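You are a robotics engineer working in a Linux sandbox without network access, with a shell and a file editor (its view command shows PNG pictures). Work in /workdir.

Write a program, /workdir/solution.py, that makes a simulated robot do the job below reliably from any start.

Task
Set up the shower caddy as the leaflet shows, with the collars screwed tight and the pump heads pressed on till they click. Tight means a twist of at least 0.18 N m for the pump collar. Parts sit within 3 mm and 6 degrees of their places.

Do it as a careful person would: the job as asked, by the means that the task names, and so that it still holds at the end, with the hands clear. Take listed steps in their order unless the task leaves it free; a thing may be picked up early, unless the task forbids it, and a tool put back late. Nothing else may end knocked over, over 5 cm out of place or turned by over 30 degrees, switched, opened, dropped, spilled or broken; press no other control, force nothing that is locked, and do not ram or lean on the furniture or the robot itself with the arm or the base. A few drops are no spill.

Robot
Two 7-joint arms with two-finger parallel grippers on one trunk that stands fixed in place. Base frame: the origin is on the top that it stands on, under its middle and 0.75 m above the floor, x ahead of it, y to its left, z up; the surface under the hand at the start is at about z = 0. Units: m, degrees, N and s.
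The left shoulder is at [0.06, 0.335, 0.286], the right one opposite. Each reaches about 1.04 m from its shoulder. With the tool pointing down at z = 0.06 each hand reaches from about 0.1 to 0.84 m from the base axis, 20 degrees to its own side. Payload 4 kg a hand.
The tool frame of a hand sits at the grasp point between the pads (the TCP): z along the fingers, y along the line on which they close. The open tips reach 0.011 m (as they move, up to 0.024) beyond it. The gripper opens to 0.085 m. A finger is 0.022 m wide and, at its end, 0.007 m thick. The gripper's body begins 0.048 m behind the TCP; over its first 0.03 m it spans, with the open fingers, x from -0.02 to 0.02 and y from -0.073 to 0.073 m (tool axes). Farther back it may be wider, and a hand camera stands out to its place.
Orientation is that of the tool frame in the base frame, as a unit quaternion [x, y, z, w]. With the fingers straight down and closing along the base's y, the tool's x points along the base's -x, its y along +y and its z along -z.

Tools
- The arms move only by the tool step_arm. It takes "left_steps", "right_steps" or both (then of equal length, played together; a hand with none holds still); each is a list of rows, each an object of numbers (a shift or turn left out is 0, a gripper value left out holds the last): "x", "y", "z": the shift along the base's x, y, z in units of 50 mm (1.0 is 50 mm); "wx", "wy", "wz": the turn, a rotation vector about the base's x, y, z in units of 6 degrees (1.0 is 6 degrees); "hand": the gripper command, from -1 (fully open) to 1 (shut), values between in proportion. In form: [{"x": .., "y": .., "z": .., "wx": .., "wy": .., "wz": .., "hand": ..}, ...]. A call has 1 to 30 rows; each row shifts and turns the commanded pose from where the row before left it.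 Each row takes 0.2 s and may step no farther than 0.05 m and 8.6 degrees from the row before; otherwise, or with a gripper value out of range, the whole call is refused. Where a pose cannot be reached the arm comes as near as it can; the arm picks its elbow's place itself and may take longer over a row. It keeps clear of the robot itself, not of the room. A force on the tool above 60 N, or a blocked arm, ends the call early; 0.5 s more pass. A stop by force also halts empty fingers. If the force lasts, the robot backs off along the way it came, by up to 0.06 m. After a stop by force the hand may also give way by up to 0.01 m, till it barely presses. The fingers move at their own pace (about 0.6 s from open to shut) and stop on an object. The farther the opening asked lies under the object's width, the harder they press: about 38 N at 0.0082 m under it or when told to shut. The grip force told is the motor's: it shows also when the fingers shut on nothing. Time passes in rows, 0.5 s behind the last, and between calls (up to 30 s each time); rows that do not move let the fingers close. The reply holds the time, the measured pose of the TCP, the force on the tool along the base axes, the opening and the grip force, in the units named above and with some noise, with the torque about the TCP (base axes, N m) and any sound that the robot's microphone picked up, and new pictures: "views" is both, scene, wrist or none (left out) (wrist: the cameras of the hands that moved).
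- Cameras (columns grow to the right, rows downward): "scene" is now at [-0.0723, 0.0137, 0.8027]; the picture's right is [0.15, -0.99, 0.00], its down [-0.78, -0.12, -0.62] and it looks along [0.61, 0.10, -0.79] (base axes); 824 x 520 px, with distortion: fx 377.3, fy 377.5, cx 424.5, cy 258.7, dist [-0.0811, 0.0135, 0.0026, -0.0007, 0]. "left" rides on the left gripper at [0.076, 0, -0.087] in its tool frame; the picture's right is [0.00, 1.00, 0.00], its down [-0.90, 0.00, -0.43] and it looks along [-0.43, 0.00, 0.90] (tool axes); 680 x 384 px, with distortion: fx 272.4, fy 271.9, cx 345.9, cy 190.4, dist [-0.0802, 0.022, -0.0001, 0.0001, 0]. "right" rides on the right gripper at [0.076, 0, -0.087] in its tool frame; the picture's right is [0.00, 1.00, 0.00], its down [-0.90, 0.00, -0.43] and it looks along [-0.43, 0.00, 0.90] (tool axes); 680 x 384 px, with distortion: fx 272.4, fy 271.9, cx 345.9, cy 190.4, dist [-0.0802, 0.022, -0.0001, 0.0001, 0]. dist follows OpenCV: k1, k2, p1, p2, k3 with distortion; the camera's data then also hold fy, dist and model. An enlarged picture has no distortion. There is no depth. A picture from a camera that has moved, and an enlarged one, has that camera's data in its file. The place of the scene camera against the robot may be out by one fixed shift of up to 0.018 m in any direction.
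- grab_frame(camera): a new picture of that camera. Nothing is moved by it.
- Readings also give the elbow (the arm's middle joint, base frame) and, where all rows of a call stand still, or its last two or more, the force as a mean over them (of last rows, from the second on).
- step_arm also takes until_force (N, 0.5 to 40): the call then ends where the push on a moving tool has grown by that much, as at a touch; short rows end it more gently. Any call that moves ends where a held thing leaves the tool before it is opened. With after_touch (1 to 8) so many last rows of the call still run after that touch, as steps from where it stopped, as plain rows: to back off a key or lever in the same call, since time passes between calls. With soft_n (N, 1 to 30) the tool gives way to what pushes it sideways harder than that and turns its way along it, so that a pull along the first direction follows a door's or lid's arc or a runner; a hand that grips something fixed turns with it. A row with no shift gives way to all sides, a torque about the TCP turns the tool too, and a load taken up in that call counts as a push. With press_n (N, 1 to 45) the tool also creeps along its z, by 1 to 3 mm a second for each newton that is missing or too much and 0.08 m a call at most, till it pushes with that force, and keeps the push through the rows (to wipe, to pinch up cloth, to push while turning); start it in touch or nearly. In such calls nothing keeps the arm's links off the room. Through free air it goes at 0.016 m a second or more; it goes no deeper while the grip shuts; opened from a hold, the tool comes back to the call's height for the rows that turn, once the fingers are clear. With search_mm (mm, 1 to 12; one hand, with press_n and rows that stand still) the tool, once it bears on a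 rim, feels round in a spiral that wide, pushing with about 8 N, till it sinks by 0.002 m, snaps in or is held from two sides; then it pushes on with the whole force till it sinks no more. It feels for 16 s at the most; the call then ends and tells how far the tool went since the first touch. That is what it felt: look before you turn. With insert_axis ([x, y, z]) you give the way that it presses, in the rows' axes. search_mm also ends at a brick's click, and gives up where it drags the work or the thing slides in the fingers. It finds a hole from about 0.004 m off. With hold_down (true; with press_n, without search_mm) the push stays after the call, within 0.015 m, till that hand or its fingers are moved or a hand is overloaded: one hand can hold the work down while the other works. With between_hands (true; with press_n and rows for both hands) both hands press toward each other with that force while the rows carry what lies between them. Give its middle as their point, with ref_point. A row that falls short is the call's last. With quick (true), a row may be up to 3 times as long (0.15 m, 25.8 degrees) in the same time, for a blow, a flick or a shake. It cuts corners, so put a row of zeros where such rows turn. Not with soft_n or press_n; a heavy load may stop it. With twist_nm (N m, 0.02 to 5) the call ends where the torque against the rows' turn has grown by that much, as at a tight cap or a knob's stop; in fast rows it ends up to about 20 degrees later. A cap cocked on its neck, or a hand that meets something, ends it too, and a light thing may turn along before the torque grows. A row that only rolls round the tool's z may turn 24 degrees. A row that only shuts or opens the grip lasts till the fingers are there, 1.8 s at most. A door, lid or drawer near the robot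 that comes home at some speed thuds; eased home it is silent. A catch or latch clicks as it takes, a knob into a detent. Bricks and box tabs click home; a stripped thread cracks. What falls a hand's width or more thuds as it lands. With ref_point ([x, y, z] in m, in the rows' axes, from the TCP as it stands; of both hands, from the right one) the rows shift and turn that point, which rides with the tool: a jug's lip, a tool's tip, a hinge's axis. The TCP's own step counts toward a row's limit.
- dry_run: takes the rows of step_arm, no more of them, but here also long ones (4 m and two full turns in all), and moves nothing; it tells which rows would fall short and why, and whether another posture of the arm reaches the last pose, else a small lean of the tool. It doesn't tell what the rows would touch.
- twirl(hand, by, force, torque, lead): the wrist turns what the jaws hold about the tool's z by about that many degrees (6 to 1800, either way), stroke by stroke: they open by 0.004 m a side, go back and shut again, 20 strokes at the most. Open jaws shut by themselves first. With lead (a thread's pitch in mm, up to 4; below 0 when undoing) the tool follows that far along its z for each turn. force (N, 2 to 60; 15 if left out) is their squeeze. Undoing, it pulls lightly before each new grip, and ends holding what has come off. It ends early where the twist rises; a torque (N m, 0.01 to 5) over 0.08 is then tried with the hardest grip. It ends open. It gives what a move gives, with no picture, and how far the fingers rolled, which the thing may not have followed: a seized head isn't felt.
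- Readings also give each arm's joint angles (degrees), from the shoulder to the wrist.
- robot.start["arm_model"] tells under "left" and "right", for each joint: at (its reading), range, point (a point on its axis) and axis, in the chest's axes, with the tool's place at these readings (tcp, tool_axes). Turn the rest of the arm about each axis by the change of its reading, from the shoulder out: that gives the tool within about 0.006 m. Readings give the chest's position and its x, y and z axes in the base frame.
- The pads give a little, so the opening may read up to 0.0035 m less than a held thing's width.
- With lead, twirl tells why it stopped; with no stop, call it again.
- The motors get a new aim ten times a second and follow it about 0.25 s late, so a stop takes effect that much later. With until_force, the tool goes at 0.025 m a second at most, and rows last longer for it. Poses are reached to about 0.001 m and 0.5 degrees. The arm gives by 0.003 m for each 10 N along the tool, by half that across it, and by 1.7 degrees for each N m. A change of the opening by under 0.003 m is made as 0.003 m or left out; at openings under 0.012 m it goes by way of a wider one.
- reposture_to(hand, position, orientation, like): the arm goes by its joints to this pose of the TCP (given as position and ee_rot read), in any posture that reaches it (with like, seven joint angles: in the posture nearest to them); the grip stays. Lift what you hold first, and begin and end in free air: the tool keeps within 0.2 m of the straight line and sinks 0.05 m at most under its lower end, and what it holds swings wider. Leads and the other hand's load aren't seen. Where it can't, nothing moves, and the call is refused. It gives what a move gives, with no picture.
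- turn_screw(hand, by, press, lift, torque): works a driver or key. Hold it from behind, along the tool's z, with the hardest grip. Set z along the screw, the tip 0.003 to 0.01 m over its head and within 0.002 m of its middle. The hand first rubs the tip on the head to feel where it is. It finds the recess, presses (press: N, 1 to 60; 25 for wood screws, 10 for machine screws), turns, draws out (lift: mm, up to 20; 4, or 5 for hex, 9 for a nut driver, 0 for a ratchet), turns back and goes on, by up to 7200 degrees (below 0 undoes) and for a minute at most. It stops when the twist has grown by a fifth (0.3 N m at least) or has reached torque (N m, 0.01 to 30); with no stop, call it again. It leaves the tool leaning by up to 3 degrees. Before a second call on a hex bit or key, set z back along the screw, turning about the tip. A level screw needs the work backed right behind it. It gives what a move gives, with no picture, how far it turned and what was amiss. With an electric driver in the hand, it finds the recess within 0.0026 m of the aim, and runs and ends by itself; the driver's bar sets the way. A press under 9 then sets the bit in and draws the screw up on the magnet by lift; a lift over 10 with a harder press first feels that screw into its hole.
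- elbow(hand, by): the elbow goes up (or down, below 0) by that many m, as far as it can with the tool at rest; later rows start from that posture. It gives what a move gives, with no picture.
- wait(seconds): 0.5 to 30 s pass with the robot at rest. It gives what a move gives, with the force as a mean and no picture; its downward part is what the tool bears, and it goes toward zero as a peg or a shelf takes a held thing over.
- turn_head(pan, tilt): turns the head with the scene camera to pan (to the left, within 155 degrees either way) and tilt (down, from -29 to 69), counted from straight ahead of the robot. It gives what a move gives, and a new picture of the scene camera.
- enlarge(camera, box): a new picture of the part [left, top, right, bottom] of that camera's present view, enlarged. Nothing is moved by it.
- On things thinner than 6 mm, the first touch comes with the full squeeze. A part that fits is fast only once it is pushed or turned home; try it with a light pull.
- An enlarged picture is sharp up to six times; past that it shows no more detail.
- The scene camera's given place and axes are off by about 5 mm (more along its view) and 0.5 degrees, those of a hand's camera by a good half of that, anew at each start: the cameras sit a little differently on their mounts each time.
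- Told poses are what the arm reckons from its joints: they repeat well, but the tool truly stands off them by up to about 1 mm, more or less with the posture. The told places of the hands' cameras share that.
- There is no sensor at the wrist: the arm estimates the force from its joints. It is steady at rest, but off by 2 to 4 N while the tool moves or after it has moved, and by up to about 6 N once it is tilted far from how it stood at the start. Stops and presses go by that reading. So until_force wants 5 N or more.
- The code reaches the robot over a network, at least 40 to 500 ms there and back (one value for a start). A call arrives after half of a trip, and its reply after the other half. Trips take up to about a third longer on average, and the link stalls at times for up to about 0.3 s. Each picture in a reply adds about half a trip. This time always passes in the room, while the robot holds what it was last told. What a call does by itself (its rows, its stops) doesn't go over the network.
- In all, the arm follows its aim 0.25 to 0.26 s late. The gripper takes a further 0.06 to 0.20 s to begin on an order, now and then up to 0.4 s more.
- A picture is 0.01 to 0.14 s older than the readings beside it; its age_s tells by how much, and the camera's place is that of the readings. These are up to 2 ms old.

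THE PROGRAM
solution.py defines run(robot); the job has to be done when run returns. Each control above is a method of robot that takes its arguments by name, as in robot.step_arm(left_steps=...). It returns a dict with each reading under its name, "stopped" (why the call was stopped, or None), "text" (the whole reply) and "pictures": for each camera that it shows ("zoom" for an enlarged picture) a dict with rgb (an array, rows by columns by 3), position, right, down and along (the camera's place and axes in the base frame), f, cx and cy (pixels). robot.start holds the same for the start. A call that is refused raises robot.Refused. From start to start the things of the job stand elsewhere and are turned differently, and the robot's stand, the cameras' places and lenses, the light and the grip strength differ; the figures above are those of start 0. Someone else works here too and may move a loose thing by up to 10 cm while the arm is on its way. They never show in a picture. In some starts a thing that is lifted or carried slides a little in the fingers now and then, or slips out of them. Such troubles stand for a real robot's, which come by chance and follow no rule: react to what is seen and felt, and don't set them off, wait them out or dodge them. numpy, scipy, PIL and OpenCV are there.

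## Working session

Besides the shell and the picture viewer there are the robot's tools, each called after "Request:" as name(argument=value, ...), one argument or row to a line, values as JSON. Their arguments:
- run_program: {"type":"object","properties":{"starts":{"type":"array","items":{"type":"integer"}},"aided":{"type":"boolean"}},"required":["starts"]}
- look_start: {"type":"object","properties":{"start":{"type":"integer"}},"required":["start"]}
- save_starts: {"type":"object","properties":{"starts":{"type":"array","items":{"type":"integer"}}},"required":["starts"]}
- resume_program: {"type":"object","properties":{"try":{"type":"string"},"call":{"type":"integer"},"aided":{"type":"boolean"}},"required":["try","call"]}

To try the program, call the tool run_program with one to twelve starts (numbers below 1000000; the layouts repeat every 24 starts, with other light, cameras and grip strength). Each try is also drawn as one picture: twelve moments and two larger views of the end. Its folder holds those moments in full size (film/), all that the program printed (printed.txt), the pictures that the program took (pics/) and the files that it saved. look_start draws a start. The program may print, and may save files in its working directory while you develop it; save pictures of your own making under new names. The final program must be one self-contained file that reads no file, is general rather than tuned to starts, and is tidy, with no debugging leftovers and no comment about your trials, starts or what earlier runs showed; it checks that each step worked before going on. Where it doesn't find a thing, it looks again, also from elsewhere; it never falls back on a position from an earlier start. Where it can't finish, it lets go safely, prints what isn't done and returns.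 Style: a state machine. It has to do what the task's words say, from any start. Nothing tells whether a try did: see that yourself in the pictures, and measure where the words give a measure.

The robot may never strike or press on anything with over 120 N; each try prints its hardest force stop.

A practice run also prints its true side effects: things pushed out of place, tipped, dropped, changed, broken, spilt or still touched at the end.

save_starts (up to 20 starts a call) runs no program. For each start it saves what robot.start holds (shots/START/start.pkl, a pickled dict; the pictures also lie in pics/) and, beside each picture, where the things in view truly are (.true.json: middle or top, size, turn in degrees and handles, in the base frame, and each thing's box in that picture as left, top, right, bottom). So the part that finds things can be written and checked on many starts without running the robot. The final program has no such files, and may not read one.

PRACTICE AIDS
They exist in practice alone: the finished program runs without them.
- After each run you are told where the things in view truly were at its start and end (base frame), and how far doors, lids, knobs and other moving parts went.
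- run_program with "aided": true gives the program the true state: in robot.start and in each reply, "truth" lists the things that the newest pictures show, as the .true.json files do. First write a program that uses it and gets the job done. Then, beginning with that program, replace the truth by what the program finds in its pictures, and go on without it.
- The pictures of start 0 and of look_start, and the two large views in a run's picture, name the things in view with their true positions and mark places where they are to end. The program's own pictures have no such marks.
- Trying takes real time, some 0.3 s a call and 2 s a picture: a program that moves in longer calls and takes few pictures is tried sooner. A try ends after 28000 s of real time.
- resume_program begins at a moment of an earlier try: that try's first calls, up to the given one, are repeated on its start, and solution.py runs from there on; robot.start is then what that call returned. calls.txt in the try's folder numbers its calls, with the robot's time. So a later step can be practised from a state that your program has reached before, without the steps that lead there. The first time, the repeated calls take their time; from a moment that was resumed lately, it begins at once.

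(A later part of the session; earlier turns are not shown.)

```bash
cd /workdir && cat dev/hook.py dev/base.py dev/resume.py dev/replay.py dev/t4.py dev/data.py dev/tools.py; ls -la runs/015_start22 runs/008_start0 shots/0 ; ls data 2>/dev/null | head
```

```text
# ---- development logging (not part of the final program)
import pickle as _pickle, time as _time, traceback as _tb
_LOG = open('log.txt', 'w'); _REC = []; _ST = dict(n=0, t=0, truth=None, t0=_time.time())
def _log(*a):
    print(f"[{_ST['n']} {_ST['t']:.0f}s]", *a, file=_LOG, flush=True)
def _p(p):
    return 'None' if p is None else f"{(p[:3,3]*1000).round(1).tolist()} y{heading(p[:3,0]):.1f} t{angle_between(p[:3,2],Z):.1f}"
def _r(v, k=1): return np.round(v, k).tolist()
class _Spy:
    def __init__(s, robot): s._r = robot; s.start = robot.start; s.Refused = robot.Refused
    def __getattr__(s, name):
        f = getattr(s._r, name)
        def call(**k):
            try: r = f(**k)
            except s._r.Refused as e:
                _log('REFUSED', name, e); raise
            _ST['n'] += 1; _ST['t'] = r.get('t', _ST['t'])
            for pic in r.get('pictures', {}).values(): pic['n'] = _ST['n']
            if r.get('truth'): _ST['truth'] = r['truth']
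            extra = [l for l in r['text'].split('\n') if l and not l.startswith(('t:', 'left_', 'right_', 'chest', 'head pan', 'truth', 'left joints allow', 'right joints allow'))] if name not in ('enlarge', 'grab_frame', 'turn_head') else []
            if r.get('stopped') or extra or name in ('elbow', 'reposture_to'):
                h = k.get('hand') or ('left' if 'left_steps' in k else 'right')
                _log('   ', name, h, {a: b for a, b in k.items() if not a.endswith('steps') and a not in ('hand', 'position', 'orientation', 'like')}, '|'.join(extra).replace('the force on the tool changed by as much as was asked; the commanded pose now lies on the row\'s line, as far along', 'FORCE')[:600], 'F', r.get(h + '_ft_force'), 'w', r.get(h + '_width'))
            return r
        return call
_view_init = View.__init__
def _vi(s, picture, camera, robot=Solids()):
    _view_init(s, picture, camera, robot); s.n = picture.get('n', 0)
    if s.n: _REC.append(('view', s.n, {k: v for k, v in picture.items() if k != 'rgb'}, robot.poses, robot.halves, robot.rounds, camera.mount, camera.table, id(camera), _ST['truth']))
View.__init__ = _vi
def _wrap(cls, name, after):
    f = getattr(cls, name)
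    def g(s, *a, **k):
        t = _time.time(); r = f(s, *a, **k); after(s, r, _time.time() - t, *a, **k); return r
    g.__name__ = name; setattr(cls, name, g)
def _truth(thing, pose=None):
    if not _ST['truth'] or thing.pose is None: return ''
    m = apply(thing.pose if pose is None else pose, thing.shape.middle)
    c = [t for t in _ST['truth'] if thing.name.split()[-1] in t['name'] and norm(np.array(t['centre']) - m) < 0.03]
    return f" TRUE{_r((np.array(c[0]['centre']) - m) * 1000)} t{c[0].get('tilt')}" if c else ''
def _world(w): return [(t.name, None if t.pose is None else t.pose.copy()) for t in w.fixtures + w.parts]
def _sight(w, f, dt, thing, view, *a, **k):
    d = difference(f.pose, thing.pose)
    _log(f'  sight {thing.name} #{view.n} d{_r(d[:3]*1000)} r{_r(np.degrees(d[3:]))} p{f.support:.2f} c{f.colour:.2f} e{f.edge:.2f} s{f.seen:.2f}' + _truth(thing, f.pose))
    _REC.append(('sight', view.n, thing.name, thing.pose.copy(), f.pose, [(t.name, t.pose.copy()) for t in w.others(thing)], a, k))
_wrap(World, 'sight', _sight)
_wrap(World, 'note', lambda w, r, dt, part, f: _log(f'  note {part.name}', f and f'{_p(f.pose)} p{f.support:.2f} c{f.colour:.2f} s{f.score:.2f}' + _truth(part)))
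_wrap(World, 'look', lambda w, r, dt, m, *a, **k: _log(f'  look {_r(m,2)} #{w.views and w.views[-1].n} eye {w.views and _r(w.views[-1].eye,2)} {dt:.0f}s'))
def _fix(w, r, dt):
    for t in w.fixtures: _log('  fixture', t.name, _p(t.pose), _truth(t))
    for c in [a.camera for a in w.rig.arms] + [w.rig.scene]: d = difference(c.mount, np.eye(4)); _log('  mount', _r(d[:3] * 1000), _r(np.degrees(d[3:]), 2))
_wrap(World, 'survey_fixtures', _fix)
_wrap(Arm, 'feel', lambda a, r, dt, *x, **k: _log(f'  feel met={r} tool {_p(a.tool)} part {_p(a.load.pose) if a.load else ""} F{_r(a.force)}'))
_wrap(Arm, 'grip', lambda a, r, dt, o: _log(f'  grip {o} w={a.width}'))
_wrap(Arm, 'settle_at', lambda a, r, dt, g, *x: a.error(g) > 0.0007 and _log(f'  settle err {_r(difference(g, a.tool)[:3]*1000)} {_r(np.degrees(difference(g, a.tool)[3:]),2)} q{_r(a.joints,0)}'))
def _state(name):
    f = getattr(Job, name)
    def g(s):
        _ST['job'] = s; _REC.append(('state', _ST['n'], name, _world(s.world), [(a.tool, a.joints, a.width) for a in s.rig.arms], s.world.table and s.world.table.sides, s.step and s.steps.index(s.step)))
        if name == 'approach':
            p = s.plan; _log(f'== {s.step.kind.name} arm {p.arm.name} cost {p.cost:.1f} lean {angle_between(p.grip.tool[:3,2],-Z):.0f} open {p.take.opening} from {_p(p.part.pose)} real {_time.time()-_ST["t0"]:.0f}s')
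        elif name not in ('choose', 'grasp', 'carry', 'align', 'lower', 'release'): _log('STATE', name)
        try: return f(s)
        except Setback as e:
            _log('SETBACK in', name, ':', e); raise
    g.__name__ = name; setattr(Job, name, g)
for _n in 'survey choose locate approach grasp carry align lower release check tighten press recover inspect finish give_up drag'.split():
    if hasattr(Job, _n): _state(_n)
_run = run
def run(robot):
    _REC.append(('start', {k: v for k, v in robot.start.items()}))
    try: _run(_Spy(robot))
    except BaseException:
        _log(_tb.format_exc()); print(_tb.format_exc()[-400:])
    finally:
        _log('END real', round(_time.time() - _ST['t0']), 'cpu', round(_time.process_time()))
        _pickle.dump(_REC, open('rec.pkl', 'wb'))
import glob as _g
for _f in sorted(_g.glob('/workdir/src/[a-f]*.py'))+['/workdir/dev/tools.py']:
    exec(compile(open(_f).read(),_f,'exec'))


import pickle as _pk
_name, _n = open('/workdir/scratch/resume.txt').read().split()[:2]; _n = int(_n)
_R = _pk.load(open(f'/workdir/runs/{_name}/rec.pkl', 'rb'))
_S = [r for r in _R if r[0] == 'state' and r[1] <= _n and r[2] == 'choose'][-1]
_init = Job.__init__
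def _ji(s, robot):
    st = [r[1] for r in _R if r[0] == 'start'] or [_pk.load(open(f"/workdir/shots/{int(_name.split('start')[1])}/start.pkl", 'rb'))]
    robot.start = st[0]; _init(s, robot)
    r = robot.wait(seconds=0.5)
    for a in s.rig.arms: a.read(r)
    w = s.world; w.unknown = Solids(); w.tray.shape = tray_shape(); w.table = Table.__new__(Table); w.table.sides = _S[5]
    for t, (_, p) in zip(w.fixtures + w.parts, _S[3]): t.pose, t.sure = p, p is not None
    cams = list({r[8]: r for r in _R if r[0] == 'view'}.values())
    for c, r in zip([s.rig.scene] + [a.camera for a in s.rig.arms], cams):
        c.mount[:] = r[6]; c.table = r[7]
    for step in s.steps:
        near = [t for t in w.parts if t.name == step.kind.name and t.pose is not None and norm((t.pose - w.caddy.pose @ step.seat)[:3, 3] * (1, 1, .3)) < 0.006]
        if not near: break
        step.part, step.done = near[0], True; w.placed.append(near[0])
Job.__init__ = _ji
def survey(s): return s.choose() if False else _after(s)
def _after(s): return s.choose
Job.survey = survey
exec(open('/workdir/dev/base.py').read())
import time,os
KINDS=make_kinds()
SH={k:v.shape for k,v in KINDS.items()}; SH.update(caddy=caddy_shape(),rack=rack_shape(),tray=tray_shape(),leaflet=leaflet_shape(),tub=tub_shape())
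class Run:
    def __init__(s,name):
        s.dir=glob.glob(f'/workdir/runs/{name}*')[0] if not os.path.isdir('/workdir/runs/'+name) else '/workdir/runs/'+name
        s.R=pickle.load(open(s.dir+'/rec.pkl','rb')); s.V={r[1]:r for r in s.R if r[0]=='view'}; s.cams={}
        s.files=sorted((p for p in glob.glob(s.dir+'/pics/*.png') if not os.path.basename(p).startswith('000')),key=lambda p:int(os.path.basename(p).split('_')[0]))
    def view(s,n):
        r=s.V[n]; f=s.files[sorted(s.V).index(n)]
        cam=s.cams.setdefault(r[8],Camera(r[6],r[7]))
        if r[7] is not None: cam.table=r[7]
        v=View({**r[2],'rgb':cv2.imread(f)[...,::-1]},cam,Solids(r[3],r[4],r[5])); v.n=n; v.truth=r[9]
        if cam.table is None: cam.table=[q[7] for q in s.V.values() if q[8]==r[8]][-1]
        return v
    def sights(s,n): return [r for r in s.R if r[0]=='sight' and r[1]==n]
    def state(s,n): return [r for r in s.R if r[0]=='state' and r[1]<=n][-1]
def things(L): return [Thing(n,SH[n],None,p,True) for n,p in L if p is not None]
def overlay(run,n):
    v=run.view(n); im=v.rgb[...,::-1].copy()
    for r in run.sights(n): draw(v,[(SH[r[2]],r[4])],solids_of(things(r[5])),im=im)
    return im
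def show(ims,labels,cols=3,w=520):
    sheet([cv2.resize(i,None,fx=min(w/i.shape[1],w*0.72/i.shape[0]),fy=min(w/i.shape[1],w*0.72/i.shape[0]),interpolation=cv2.INTER_AREA) for i in ims],cols,'/workdir/scratch/o.png',1,labels)
if __name__=='__main__' and 'replay' in sys.argv[0]:
    ims=[];lab=[]
    for a in sys.argv[1:]:
        if '_' in a: run=Run(a)
        else: ims.append(overlay(run,int(a))); lab.append(a)
    show(ims,lab,3 if len(ims)>4 else 2,520 if len(ims)>4 else 680); print('ok')
exec(open('/workdir/dev/data.py').read())
t0=time.time(); K=make_kinds()
class FR:
    def __init__(s,i): s.start=pickle.load(open(f'/workdir/shots/{i}/start.pkl','rb'))
F=8
seats=[(f'{c} bottle',at(x,ROW_Y,F),.031) for c,x in zip(ORDER,BOTTLE_X)]+[('tube',at(x,ROW_Y,F+111.4),.108) for x in BOTTLE_X]+[('collar',at(x,ROW_Y,114.7),.048) for x in BOTTLE_X]+[('head',at(x,ROW_Y,144.5,-90),.019) for x in BOTTLE_X]+[(f'{c} plate',at(x,SLOT_Y,23),.016) for c,x in zip(ORDER,BOTTLE_X)]+[('dish',at(DISH_X,0,22),.017),('grid',at(DISH_X,0,37),.016),('soap',at(DISH_X,0,52),.012),('brush',at(BRUSH_X,ROW_Y,F),.031)]
def scene(i):
    rig=Rig(FR(i))
    for a in rig.arms: a.tool=a.home; a.joints=a.kinematics.solve(a.home)[0]
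    A=pickle.load(open(f'/workdir/scratch/all{i}.pkl','rb'))
    names=['caddy','rack','tray','leaflet','tub']+['tube']*3+['head']*3+['teal plate','orange plate','purple plate']+[c+' bottle' for c in ORDER]+['soap','dish','grid','brush']+['collar']*3
    sh=dict(caddy=CS,rack=RS,tray=TS,leaflet=leaflet_shape(),tub=tub_shape())
    tab=Table.__new__(Table); tab.sides=pickle.load(open('/workdir/scratch/fix.pkl','rb'))[i][2]
    return rig,[Thing(n,sh.get(n) or K[n].shape,None,p) for n,(_,p) in zip(names,A)],tab
L=lambda g:int(round(angle_between(g.tool[:3,2],-Z)))
def solve(rig,TH,tab,t,seat,entry,verbose=False):
    S=solids_of(o for o in TH if o is not t)+POST; k=K[t.name]; n=t.name; t0=time.time()
    SP={a:Space(a,S) for a in rig.arms}
    ST={a:(Stations(SP[a],k.grips+k.pickups,t.pose@k.symmetries,k.lift,.018),Stations(SP[a],k.grips,TH[0].pose@seat@k.symmetries,entry,.008)) for a in rig.arms}
    nb=0
    for p in itertools.islice(heapq.merge(*(transfers(t,*ST[a]) for a in rig.arms)),10):
        if rehearse(p,SP): return f' {n}:{p.arm.name[0]}{p.cost:.1f}/{L(p.take.grip)}'+'!'*nb if p.cost>6 or nb>1 or verbose else ''
        nb+=1
    T,Lv=([s for a in rig.arms for s in ST[a][j].each_grip()] for j in (0,1)); nh=0
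    for p in itertools.islice(hand_overs(t,k,T,Lv,SP),12):
        if rehearse(p,SP): return f' {n}:HAND {p.arm.name[0]}{p.cost:.1f}/{L(p.take.grip)}w{p.take.grip.width*1000:.0f}>{L(p.leave.grip if 0 else p.then.leave.grip)}'+'!'*nh+f'({time.time()-t0:.0f}s)'
        nh+=1
    msg=f'\n   {n}:NONE{nb},{nh}(t{angle_between(t.pose[:3,2],Z):.0f} {t.middle[:2]})'
    for a in rig.arms:
        for lab,st in zip(('take','leave'),(T,Lv)):
            ok=sorted({L(s.grip) for s in st if s.arm is a}); msg+=f' {a.name[0]}-{lab}{ok and (ok[0],ok[-1])}'
    d=next(drags(t,k,SP,tab),None)
    return msg+(f' DRAG {d[0].name} {(d[2]-d[1])[:2,3]}' if d else ' nodrag')+f'({time.time()-t0:.0f}s)'
if 't4' in sys.argv[0]:
  for i in map(int,sys.argv[1:]):
    rig,TH,tab=scene(i); done=set(); msg=''; t0=time.time()
    for n,seat,entry in seats:
        t=[t for t in TH if t.name==n and t not in done][0]
        msg+=solve(rig,TH,tab,t,seat,entry)
        t.pose=TH[0].pose@seat; done.add(t)
    print(i,msg,round(time.time()-t0),flush=True)
exec(open('/workdir/dev/base.py').read())
import time
def truth_poses(T):
    g=lambda n:[t for t in T if t['name']==n]
    c=g('shower caddy')[0]; tubes=g('pump tube'); plates=g('name plate')
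    cad=frame(np.r_[c['centre'][:2],0],turn(Z,c['yaw']))
    rack=frame(np.r_[np.mean([t['centre'] for t in tubes],0)[:2],0],turn(Z,heading(np.subtract(tubes[2]['centre'],tubes[0]['centre']))-90))
    tray=frame(np.r_[np.mean([t['centre'] for t in plates],0)[:2],0],turn(Z,plates[0]['yaw']-90))
    return cad,rack,tray
def arm_solids(K,tool):
    P=K.link_points(tool[None],K.elbows(tool[None]))[0]; out=hand_shape(OPEN).solids.grown(3*MM).moved(tool)
    for p,q in((K.shoulder,P[4]),(P[4],P[11])):
        z=unit(q-p); x=unit(np.cross(z,[.3,.5,.1])); out+=Solids(frame((p+q)/2,np.c_[x,np.cross(z,x),z]),[.06,.06,norm(q-p)/2+.05],[True])
    return out
def load(i):
    L=pickle.load(open(f'/workdir/data/{i}/log.pkl','rb'))
    st=pickle.load(open(f'/workdir/shots/{i}/start.pkl','rb'))
    M={c:Camera() for c in('left','right','scene')}; V=[]
    post=Solids(frame((0,0,.15)),[.065,.065,.15],[True])+Solids(frame((0,0,.286)),[.09,.3,.06],[False])
    for l in L:
        hs=hand_shape(OPEN).solids.grown(3*MM).moved(View(l[2],None).told@inverse(l[6])) if l[1]!='scene' else sum((arm_solids(Kinematics(h,st,frame(st[h+"_position"],Rotation.from_quat(st[h+"_ee_rot"]).as_matrix())),frame((.42,.43*s,.4),np.diag([1.,-1,-1]))) for h,s in(('left',1),('right',-1))),Solids())
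        v=View(l[2],M[l[1]],hs+post.only([True,False])); v.tag=l[0]; v.cam=l[1]; v.told_mount=l[6]; V.append(v)
    for c in M: M[c].balance([v for v in V if v.cam==c])
    return V,M,L[0][5]
CAL=pickle.load(open('/workdir/scratch/cal.pkl','rb'))
CS,RS,TS=caddy_shape(),rack_shape(),tray_shape()
def loadcal(i):
    V,M,T=load(i); P,M2=CAL[i]
    for k in M: M[k].mount[:]=M2[k]
    return V,M,T,P
def loadfix(i):
    V,M,T=load(i); P,mounts,sides=pickle.load(open('/workdir/scratch/fix.pkl','rb'))[i]
    for k in M: M[k].mount[:]=mounts[k]
    TH=[Thing('caddy',CS,UPRIGHT),Thing('rack',RS,UPRIGHT),Thing('tray',TS,UPRIGHT),Thing('leaflet',leaflet_shape(),UPRIGHT),Thing('tub',tub_shape(),UPRIGHT)]
    for t,p in zip(TH,P): t.pose=p
    tab=Table.__new__(Table); tab.sides=sides
    return V,M,T,TH,tab
import pickle,sys,glob
sys.path.insert(0,'/workdir/scratch')
from sheet import sheet
np.set_printoptions(precision=3,suppress=True,linewidth=160)
def load_log(run):
    L=pickle.load(open(f'/workdir/runs/{run}/log.pkl','rb'))
    M={c:np.eye(4) for c in('left','right','scene')}
    V=[]
    for l in L:
        v=View(l[2],M[l[1]]); v.tag=l[0]; v.cam=l[1]; v.truth=l[5]; v.opening=l[4]; V.append(v)
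    return V,M
def draw(view,things,others=Solids(),scale=1,im=None,col=(0,255,0)):
    im=cv2.resize(view.rgb[...,::-1],None,fx=scale,fy=scale,interpolation=cv2.INTER_CUBIC) if im is None else im
    for shape,pose in things:
        m=match_edges(view,shape,pose,others,2*MM)
        if not m: continue
        sup=m.nearest(np.zeros(len(m.rows)),0.6*MM)[1]
        for p,s in zip((view.project(m.points)[0]+.5)*scale-.5,sup):
            cv2.circle(im,(int(p[0]*16),int(p[1]*16)),14,col if s>0.3 else (0,0,255),-1,cv2.LINE_AA,4)
    return im
def pstr(p):
    return f"{(p[:3,3]*1000).round(1)} yaw {heading(p[:3,0]):.1f} tilt {angle_between(p[:3,2],Z):.1f}"
def fit_dims(make,dims,poses,viewsets,doubt,others=Solids(),reaches=(3,2,1.5,1.2,1.2),hold=(),cal=None):
    """make(**dims)->Shape; poses: list; viewsets: list of view lists"""
    keys=[k for k in dims if k not in hold]; dims=dict(dims)
    for reach in reaches:
        S=make(**dims)
        if cal: poses=cal(S,poses)
        else: poses=[refine(S,p,vs,others,doubt,(reach,)) for p,vs in zip(poses,viewsets)]
        S2=[]
        for k in keys:
            for e in(1e-3,-1e-3):
                t=make(**{**dims,k:dims[k]+e})
                if len(t.edges)==len(S.edges): break
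            S2.append((t,e))
        n=len(keys)+6*len(poses); H=np.zeros((n,n)); g=np.zeros(n)
        H[:len(keys),:len(keys)]=np.eye(len(keys))/3.0**2
        for i,(p,vs) in enumerate(zip(poses,viewsets)):
            sl=slice(len(keys)+6*i,len(keys)+6*i+6); ax=np.kron(np.eye(2),p[:3,:3])
            H[sl,sl]+=ax@np.diag(np.r_[np.array(doubt[:3])*MM,np.radians(doubt[3:])]**-2)@ax.T
            for v in vs:
                m=match_edges(v,S,p,others,reach*MM)
                if not m: continue
                A=np.zeros((len(m.rows),n)); A[:,sl]=levers(m,p[:3,3])
                for j,(t,e) in enumerate(S2):
                    if len(t.edges)==len(S.edges): A[:,j]=((t.contour(p,v.eye)[0][m.rows]-m.points)*m.normals).sum(1)/e
                A[:,:len(keys)]=np.clip(A[:,:len(keys)],-3e-3,3e-3)
                off,sup=m.nearest(np.zeros(len(m.rows)),reach*0.45*MM); W=A.T*weights(m,sup)
                H+=W@A; g+=W@off
        d=np.linalg.solve(H,g)
        for k,x in zip(keys,d): dims[k]+=x
        poses=[nudged(p,t) for p,t in zip(poses,d[len(keys):].reshape(-1,6))]
    sd=np.sqrt(np.diag(np.linalg.inv(H)))
    print(' '.join(f'{k}={dims[k]:.2f}({s:.2f})' for k,s in zip(keys,sd)))
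    return dims,poses
runs/008_start0:
total 13916
drwxr-xr-x  2 agent agent     4096 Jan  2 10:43 .
drwxr-xr-x 37 agent agent     4096 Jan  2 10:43 ..
-rw-r--r--  1 agent agent      617 Jan  1  1970 calls.txt
-rw-r--r--  1 agent agent      335 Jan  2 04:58 dev.txt
-rw-r--r--  1 agent agent  1873305 Jan  1  1970 film.png
-rw-r--r--  1 agent agent 12319751 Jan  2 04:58 log.pkl
-rw-r--r--  1 agent agent        0 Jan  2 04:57 printed.txt
-rw-r--r--  1 agent agent    34334 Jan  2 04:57 solution.py

runs/015_start22:
total 2772
drwxr-xr-x  2 agent agent    4096 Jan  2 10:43 .
drwxr-xr-x 37 agent agent    4096 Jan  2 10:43 ..
-rw-r--r--  1 agent agent    9447 Jan  1  1970 calls.txt
-rw-r--r--  1 agent agent 1782726 Jan  1  1970 film.png
-rw-r--r--  1 agent agent   19420 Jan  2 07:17 log.txt
-rw-r--r--  1 agent agent       0 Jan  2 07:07 printed.txt
-rw-r--r--  1 agent agent  905375 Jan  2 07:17 rec.pkl
-rw-r--r--  1 agent agent  101662 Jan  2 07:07 solution.py

shots/0:
total 2804
drwxr-xr-x  3 agent agent    4096 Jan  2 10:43 .
drwxr-xr-x 26 agent agent    4096 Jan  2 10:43 ..
drwxr-xr-x  2 agent agent    4096 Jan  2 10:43 pics
-rw-r--r--  1 agent agent 2857160 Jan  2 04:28 start.pkl
```

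```bash
cd /workdir && mkdir -p data && for d in runs/008_start* runs/009_start* runs/010_start*; do n=${d##*start}; ln -sfn /workdir/$d data/$n; done; ls data | wc -l
cut -c1-230 runs/015_start22/log.txt | tail -95; cat scratch/exp.py; nproc; free -g
```

```text
24
[110 701s]   feel met=False tool [459.9, -450.5, 41.8] y-3.9 t155.7 part  F[-0.1, 1.0, 1.9]
[111 703s]   grip 0 w=0.05
[115 718s]   sight purple plate #115 d[-0.5, 1.0, -2.5] r[11.7, 4.0, 0.0] p0.72 c-0.02 e0.29 s1.00 TRUE[-0.7, 3.0, 1.5] t1
[115 718s]   sight caddy #115 d[0.4, 0.1, 0.2] r[0.0, -0.0, 0.0] p0.83 c0.00 e0.00 s0.00 TRUE[-0.2, 0.1, -1.4] t0
[118 722s]   settle err [0.4, 0.9, -0.2] [0.08, 0.07, -0.05] q[42.0, 58.0, -9.0, 70.0, 40.0, 77.0, 43.0]
[119 722s]   sight purple plate #119 d[0.2, -0.1, 0.9] r[-10.9, -3.8, -0.0] p0.76 c-0.06 e0.32 s1.00 TRUE[0.1, -0.2, 0.2] t12
[119 722s]   sight caddy #119 d[0.1, -0.1, -0.1] r[-0.0, 0.0, -0.1] p0.86 c0.00 e0.00 s0.00 TRUE[-0.3, 0.1, -1.2] t0
[122 726s]   settle err [0.7, -0.0, -0.2] [-0.01, -0.12, 0.18] q[34.0, 53.0, -14.0, 75.0, 36.0, 69.0, 47.0]
[123 726s]   sight purple plate #123 d[-1.6, 5.9, 0.3] r[15.8, 5.1, -0.0] p0.72 c-0.08 e0.30 s1.00 TRUE[0.4, -1.2, 0.2] t0
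[123 726s]   sight caddy #123 d[-0.3, 0.1, 0.1] r[0.0, -0.0, 0.1] p0.81 c0.00 e0.00 s0.00 TRUE[-0.0, 0.0, -1.4] t0
[126 730s]   settle err [-0.2, -0.9, -0.4] [0.09, 0.18, -0.07] q[44.0, 60.0, -7.0, 67.0, 41.0, 81.0, 42.0]
[127 732s]     step_arm right {'until_force': 6} stopped in row 7 (right hand): FORCE as the tool got F [0.3, -0.2, 3.4] w 0.05
[127 732s]   feel met=True tool [536.1, -69.6, 65.5] y108.4 t138.5 part [539.5, -78.6, 29.1] y18.4 t0.2 F[0.3, -0.2, 3.4]
[128 733s]   grip 0.066 w=0.0655
[130 736s]   sight purple plate #130 d[-0.7, -0.4, 1.1] r[0.0, -0.0, 0.0] p0.17 c-0.23 e-0.02 s1.00 TRUE[-3.2, 10.3, -15.2] t90
[130 736s] [('name plate', [0.612, -0.055, 0.035], -162.0, [0.018, 0.052]), ('name plate', [0.536, -0.069, 0.032], -161.0, [0.03, 0.034]), ('name plate', [0.461, -0.376, 0.021], 86.0, [0.004, 0.038])]
[130 736s] == orange plate arm right cost 1.2 lean 24 open 0.066 from [460.4, -374.9, 3.9] y-93.5 t0.0 real 435s
[132 742s]   sight orange plate #132 d[-0.4, -0.5, -0.0] r[0.1, -0.1, 0.0] p0.81 c0.76 e0.71 s0.88 TRUE[1.0, -0.6, 0.1] t0
[133 743s]   settle err [0.1, -0.3, 0.2] [0.04, 0.21, 0.24] q[-1.0, 47.0, 8.0, 79.0, -4.0, 78.0, 6.0]
[134 747s]   feel met=False tool [465.6, -376.9, 40.0] y-3.7 t156.2 part  F[0.1, 0.6, 2.2]
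[135 749s]   grip 0 w=0.05
[138 758s]   sight orange plate #138 d[-1.1, 2.7, -2.0] r[14.9, 5.0, 0.0] p0.69 c-0.08 e0.29 s1.00 TRUE[-0.8, 0.8, 2.9] t0
[138 758s]   sight caddy #138 d[0.3, -0.2, -0.1] r[0.1, -0.0, -0.0] p0.68 c0.14 e0.55 s0.38 TRUE[-0.3, 0.2, -1.1] t0
[141 762s]   settle err [0.1, 0.3, 0.1] [-0.1, -0.17, -0.07] q[46.0, 53.0, -9.0, 84.0, 41.0, 74.0, 33.0]
[142 762s]   sight orange plate #142 d[0.7, -1.9, 3.0] r[-10.2, -3.5, -0.0] p0.76 c-0.06 e0.35 s1.00 TRUE[-0.5, 0.9, 0.3] t16
[142 762s]   sight caddy #142 d[-0.0, -0.0, 0.1] r[0.0, -0.0, -0.1] p0.75 c-0.04 e0.50 s0.22 TRUE[-0.3, 0.3, -1.4] t0
[145 766s]   settle err [-0.2, 0.3, 0.0] [-0.01, -0.4, 0.03] q[38.0, 48.0, -13.0, 90.0, 38.0, 65.0, 37.0]
[146 766s]   sight orange plate #146 d[-0.1, 0.1, 0.9] r[0.5, 0.1, -0.1] p0.65 c0.00 e0.30 s1.00 TRUE[-0.1, 1.1, -0.9] t5
[146 766s]   sight caddy #146 d[0.1, 0.1, -0.1] r[0.1, -0.0, 0.1] p0.70 c0.15 e0.50 s0.34 TRUE[-0.3, 0.2, -1.1] t0
[149 770s]   settle err [0.5, 0.1, -0.1] [-0.01, 0.15, 0.12] q[39.0, 48.0, -12.0, 90.0, 38.0, 65.0, 36.0]
[150 772s]     step_arm right {'until_force': 6} stopped in row 10 (right hand): FORCE as the tool got F [0.7, 0.6, 1.7] w 0.05
[150 772s]   feel met=True tool [466.3, -94.9, 57.9] y108.5 t150.7 part [468.8, -102.5, 23.4] y18.5 t0.3 F[0.7, 0.6, 1.7]
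[151 774s]   grip 0.066 w=0.0655
[153 776s]   sight orange plate #153 d[-0.4, -0.1, -2.6] r[-0.1, -0.0, 0.1] p0.59 c-0.10 e0.26 s0.88 TRUE[0.3, -0.2, -2.8] t0
[153 776s] [('name plate', [0.612, -0.055, 0.035], -162.0, [0.018, 0.052]), ('name plate', [0.536, -0.069, 0.032], -161.0, [0.03, 0.034]), ('name plate', [0.469, -0.103, 0.035], -162.0, [0.018, 0.052])]
[153 776s] == dish arm right cost 0.6 lean 0 open 0.074 from [545.5, -455.2, 11.8] y-93.6 t0.0 real 485s
[155 782s]   sight dish #155 d[0.1, -0.4, 0.3] r[-0.1, 0.0, -0.0] p0.69 c0.77 e0.62 s1.00 TRUE[0.5, -0.4, -0.0] t0
[158 786s]   settle err [0.2, -0.2, 0.3] [-0.11, -0.2, 0.33] q[-11.0, 37.0, 6.0, 91.0, -4.0, 52.0, 14.0]
[159 790s]   feel met=False tool [545.1, -455.5, 40.2] y-3.9 t179.7 part  F[-0.3, 1.7, 0.2]
[160 792s]   grip 0 w=0.058
[163 799s]   sight dish #163 d[-0.1, 0.5, -0.0] r[0.5, 0.4, 0.4] p0.80 c0.65 e0.63 s1.00 TRUE[-0.4, 0.3, 0.2] t0
[163 799s]   sight caddy #163 d[0.1, -0.0, -0.4] r[0.1, -0.0, 0.0] p0.80 c-0.12 e0.52 s0.16 TRUE[-0.5, 0.2, -0.9] t0
[166 802s]   settle err [0.4, 0.2, -0.5] [-0.12, 0.18, -0.31] q[11.0, 31.0, -22.0, 122.0, 24.0, 31.0, 58.0]
[167 805s]     step_arm right {'until_force': 6} stopped in row 10 (right hand): FORCE as the tool got F [-0.1, 1.4, 1.2] w 0.058
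[167 805s]   feel met=True tool [379.5, -170.5, 51.5] y108.2 t179.4 part [379.6, -170.2, 22.6] y18.6 t0.1 F[-0.1, 1.4, 1.2]
[168 807s]   grip 0.074 w=0.074
[170 809s]   sight dish #170 d[-0.8, 0.8, -0.2] r[0.3, 0.2, 0.2] p0.85 c0.72 e0.73 s1.00 TRUE[-0.2, -0.1, -0.5] t0
[170 809s] [('drip dish', [0.379, -0.17, 0.033], -161.0, [0.022, 0.044])]
[170 809s] == grid arm right cost 1.2 lean 0 open 0.067 from [550.3, -375.4, 11.7] y-93.6 t0.0 real 520s
[172 813s]   sight grid #172 d[0.1, -0.3, 0.0] r[0.2, 0.2, 0.1] p0.70 c0.82 e0.46 s1.00 TRUE[0.6, -0.3, 0.7] t0
[173 815s]   settle err [0.5, 0.0, 0.1] [0.17, 0.0, 0.11] q[-3.0, 37.0, 4.0, 93.0, -3.0, 51.0, 5.0]
[174 819s]   feel met=False tool [550.9, -375.9, 38.6] y-3.7 t179.7 part  F[-0.4, 1.1, 1.2]
[175 821s]   grip 0 w=0.058
[178 828s]   sight grid #178 d[-0.4, 0.0, 0.3] r[0.3, 0.5, -0.1] p0.74 c0.59 e0.42 s0.98 TRUE[-0.4, 0.4, -0.4] t0
[178 828s]   sight dish #178 d[-0.9, 0.2, 0.1] r[0.0, 0.0, 0.1] p0.75 c0.02 e0.48 s0.27 TRUE[0.0, 0.4, -0.1] t0
[181 832s]   settle err [-0.2, 0.0, 1.0] [0.09, -0.15, -0.12] q[10.0, 30.0, -22.0, 121.0, 22.0, 33.0, 60.0]
[182 834s]     step_arm right {'until_force': 6} stopped in row 10 (right hand): FORCE as the tool got F [0.2, 0.8, 1.1] w 0.058
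[182 834s]   feel met=True tool [379.6, -169.9, 63.9] y108.8 t179.5 part [379.4, -170.0, 36.8] y18.7 t0.2 F[0.2, 0.8, 1.1]
[183 836s]   grip 0.074 w=0.0747
[185 838s]   sight grid #185 d[0.1, 1.3, 1.0] r[-1.0, 0.3, 0.3] p0.73 c0.62 e0.52 s1.00 TRUE[-0.1, -1.1, -0.3] t0
[185 838s] [('soap grid', [0.379, -0.17, 0.045], -161.0, [0.037, 0.052])]
[185 838s] == soap arm right cost 0.4 lean 0 open 0.06 from [555.0, -301.3, 10.5] y-93.5 t0.0 real 549s
[187 844s]   sight soap #187 d[-0.9, 0.2, 0.0] r[-0.0, -0.0, 0.1] p0.60 c0.84 e0.60 s1.00 TRUE[0.9, 0.1, 1.4] t0
[190 847s]   settle err [-0.2, 0.7, -0.3] [0.09, 0.08, -0.31] q[5.0, 37.0, 2.0, 93.0, -2.0, 50.0, -5.0]
[191 852s]   feel met=False tool [553.8, -301.8, 35.6] y-3.6 t179.6 part  F[0.2, 1.6, 0.9]
[192 854s]   grip 0 w=0.044
[195 861s]   sight soap #195 d[-0.2, 0.5, 0.6] r[0.4, 0.0, -0.0] p0.80 c0.74 e0.49 s0.88 TRUE[0.0, 1.4, 2.0] t0
[195 861s]   sight grid #195 d[0.5, 0.3, 0.2] r[0.0, 0.0, 0.3] p0.66 c0.00 e0.00 s0.00 TRUE[-0.5, 0.0, 0.3] t0
[198 864s]   settle err [0.2, -0.5, 0.0] [0.03, -0.02, 0.19] q[8.0, 29.0, -25.0, 120.0, 22.0, 35.0, 60.0]
[199 867s]     step_arm right {'until_force': 6} stopped in row 8 (right hand): FORCE as the tool got F [-0.2, 0.7, 2.2] w 0.044
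[199 867s]   feel met=True tool [379.4, -169.8, 75.7] y108.6 t179.6 part [379.2, -169.4, 50.9] y18.5 t0.0 F[-0.2, 0.7, 2.2]
[200 868s]   grip 0.06 w=0.0607
[202 870s]   sight soap #202 d[-0.5, 0.9, -0.5] r[0.2, 0.1, 0.1] p0.84 c0.87 e0.62 s1.00 TRUE[-0.0, -0.8, -16.4] t0
[202 870s] [('soap grid', [0.379, -0.17, 0.045], -161.0, [0.037, 0.052]), ('olive soap', [0.379, -0.168, 0.063], -161.0, [0.052, 0.074])]
[202 870s] == brush arm left cost 1.1 lean 0 open 0.048 from [610.2, 354.1, 9.4] y59.9 t0.0 real 580s
[205 877s]   sight brush #205 d[-0.7, -2.2, -0.1] r[0.2, 0.4, 0.4] p0.69 c0.63 e0.36 s0.47 TRUE[1.2, 1.2, 0.7] t0
[208 881s]   settle err [-0.8, 0.4, 0.2] [-0.18, 0.12, -0.06] q[2.0, 40.0, 8.0, 75.0, -5.0, 66.0, -54.0]
[209 885s]   feel met=False tool [610.4, 351.6, 95.8] y60.4 t179.5 part  F[1.6, -0.1, 0.9]
[210 886s]   grip 0 w=0.032
[213 894s]   sight brush #213 d[-2.0, -0.7, 5.3] r[-0.9, 2.8, 0.0] p0.58 c-0.33 e0.16 s0.52 TRUE[0.5, 0.2, -3.9] t0
[213 894s]   sight caddy #213 d[-1.4, -0.1, 0.2] r[0.0, 0.0, -0.1] p0.68 c-0.19 e0.55 s0.09 TRUE[0.9, 0.3, -1.5] t0
[216 898s]   settle err [0.0, -0.5, -0.7] [0.34, 0.08, -0.01] q[53.0, 51.0, -3.0, 62.0, 6.0, 66.0, -76.0]
[217 898s]   sight brush #217 d[1.7, 0.5, -3.5] r[1.2, -3.4, 0.1] p0.66 c-0.16 e0.15 s0.58 TRUE[2.4, 0.4, -1.1] t3
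[217 898s]   sight caddy #217 d[-0.5, 0.0, 0.1] r[0.0, 0.0, 0.0] p0.69 c0.00 e0.39 s0.00 TRUE[1.4, 0.3, -1.4] t0
[220 902s]   settle err [-0.1, -0.0, 0.4] [-0.21, 0.3, -0.19] q[51.0, 52.0, -5.0, 59.0, 4.0, 69.0, -73.0]
[221 902s]   sight brush #221 d[-0.6, -0.2, 1.5] r[-0.4, 1.5, 0.1] p0.62 c0.00 e0.00 s0.00 TRUE[1.2, 0.0, -2.1] t0
[221 902s]   sight caddy #221 d[-0.0, 0.1, 0.2] r[0.0, 0.0, -0.0] p0.70 c-0.22 e0.30 s0.05 TRUE[1.5, 0.2, -1.4] t0
[224 906s]   settle err [0.3, -0.0, -0.5] [0.19, 0.42, -0.28] q[52.0, 51.0, -4.0, 61.0, 5.0, 67.0, -74.0]
[225 910s]     step_arm left {'until_force': 6} stopped in row 18 (left hand): FORCE as the tool got F [0.8, -0.4, 1.2] w 0.032
[225 910s]   feel met=True tool [434.5, -166.5, 93.8] y18.4 t178.7 part [435.3, -166.9, 10.2] y18.6 t0.4 F[0.8, -0.4, 1.2]
[226 911s]   grip 0.048 w=0.0488
[228 913s]   sight brush #228 d[0.6, 0.5, -0.1] r[-0.1, 1.0, 0.0] p0.68 c0.43 e0.46 s0.54 TRUE[0.7, -0.3, -2.1] t0
[228 913s] [('hand brush', [0.437, -0.167, 0.052], 18.0, [0.008, 0.096])]
[228 913s] STATE finish
[229 918s] END real 629 cpu 7


import pickle as _pk
_name, _n = open('/workdir/scratch/resume.txt').read().split()[:2]; _n = int(_n)
_R = _pk.load(open(f'/workdir/runs/{_name}/rec.pkl', 'rb'))
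_S = [r for r in _R if r[0] == 'state' and r[1] <= _n and r[2] == 'choose'][-1]
_init = Job.__init__
def _ji(s, robot):
    st = [r[1] for r in _R if r[0] == 'start'] or [_pk.load(open(f"/workdir/shots/{int(_name.split('start')[1])}/start.pkl", 'rb'))]
    robot.start = st[0]; _init(s, robot)
    r = robot.wait(seconds=0.5)
    for a in s.rig.arms: a.read(r)
    w = s.world; w.unknown = Solids(); w.tray.shape = tray_shape(); w.table = Table.__new__(Table); w.table.sides = _S[5]
    for t, (_, p) in zip(w.fixtures + w.parts, _S[3]): t.pose, t.sure = p, p is not None
    cams = list({r[8]: r for r in _R if r[0] == 'view'}.values())
    for c, r in zip([s.rig.scene] + [a.camera for a in s.rig.arms], cams):
        c.mount[:] = r[6]; c.table = r[7]
    for step in s.steps:
        near = [t for t in w.parts if t.name == step.kind.name and t.pose is not None and norm((t.pose - w.caddy.pose @ step.seat)[:3, 3] * (1, 1, .3)) < 0.006]
        if not near: break
        step.part, step.done = near[0], True; w.placed.append(near[0])
Job.__init__ = _ji
def survey(s): return s.choose() if False else _after(s)
def _after(s): return s.choose
Job.survey = survey
def _after(s):
    for k in range(3): s.steps[9+k].guide=s.steps[k]; s.steps[9+k].entry=0.02; s.steps[6+k].part.pose=s.world.caddy.pose@s.steps[k].seat@at(z=106.7)
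    s.rig.arms[1].raise_elbow()
    return s.choose
def lower(s):
    arm, step = s.plan.arm, s.step; i=s.steps.index(step)
    P=lambda: _log('   part',_p(arm.load.pose),'F',arm.force,'M',arm.moment, 'w',arm.width)
    arm.feel(-(step.entry + 0.02) * Z, 0.05)
    if i==9:
        for f in (20,30,40):
            r=arm.step([{}]*10,press_n=f,search_mm=4,insert_axis=[0,0,-1]); P()
            if 'click' in r['text']: break
    elif i==10:
        r=arm.step([{}]*10,press_n=10,search_mm=4,insert_axis=[0,0,-1]); P()
        for f in range(16):
            r=arm.step([{'z':-1/50},{}]); P()
            if 'click' in r['text'] or abs(arm.force[2])>45: break
    elif i==11:
        r=arm.step([{}]*10,press_n=45,search_mm=4,insert_axis=[0,0,-1]); P()
    if 9<=i<=11:
        arm.step([{'z':1/50},{}]); P()
        arm.step([{'z':1/50},{}]); P()
    return s.release
Job.lower=lower
_rel=Job.release
def release(s):
    r=_rel(s); st=s.step
    _log([ (t['name'],t['centre'],t['yaw'],t['foot_top_z']) for t in _ST['truth'] if st.kind.name.split()[-1] in t['name']])
    return r
Job.release=release
2
               total        used        free      shared  buff/cache   available
Mem:               3           0           3           0           0           3
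Swap:              0           0           0
```

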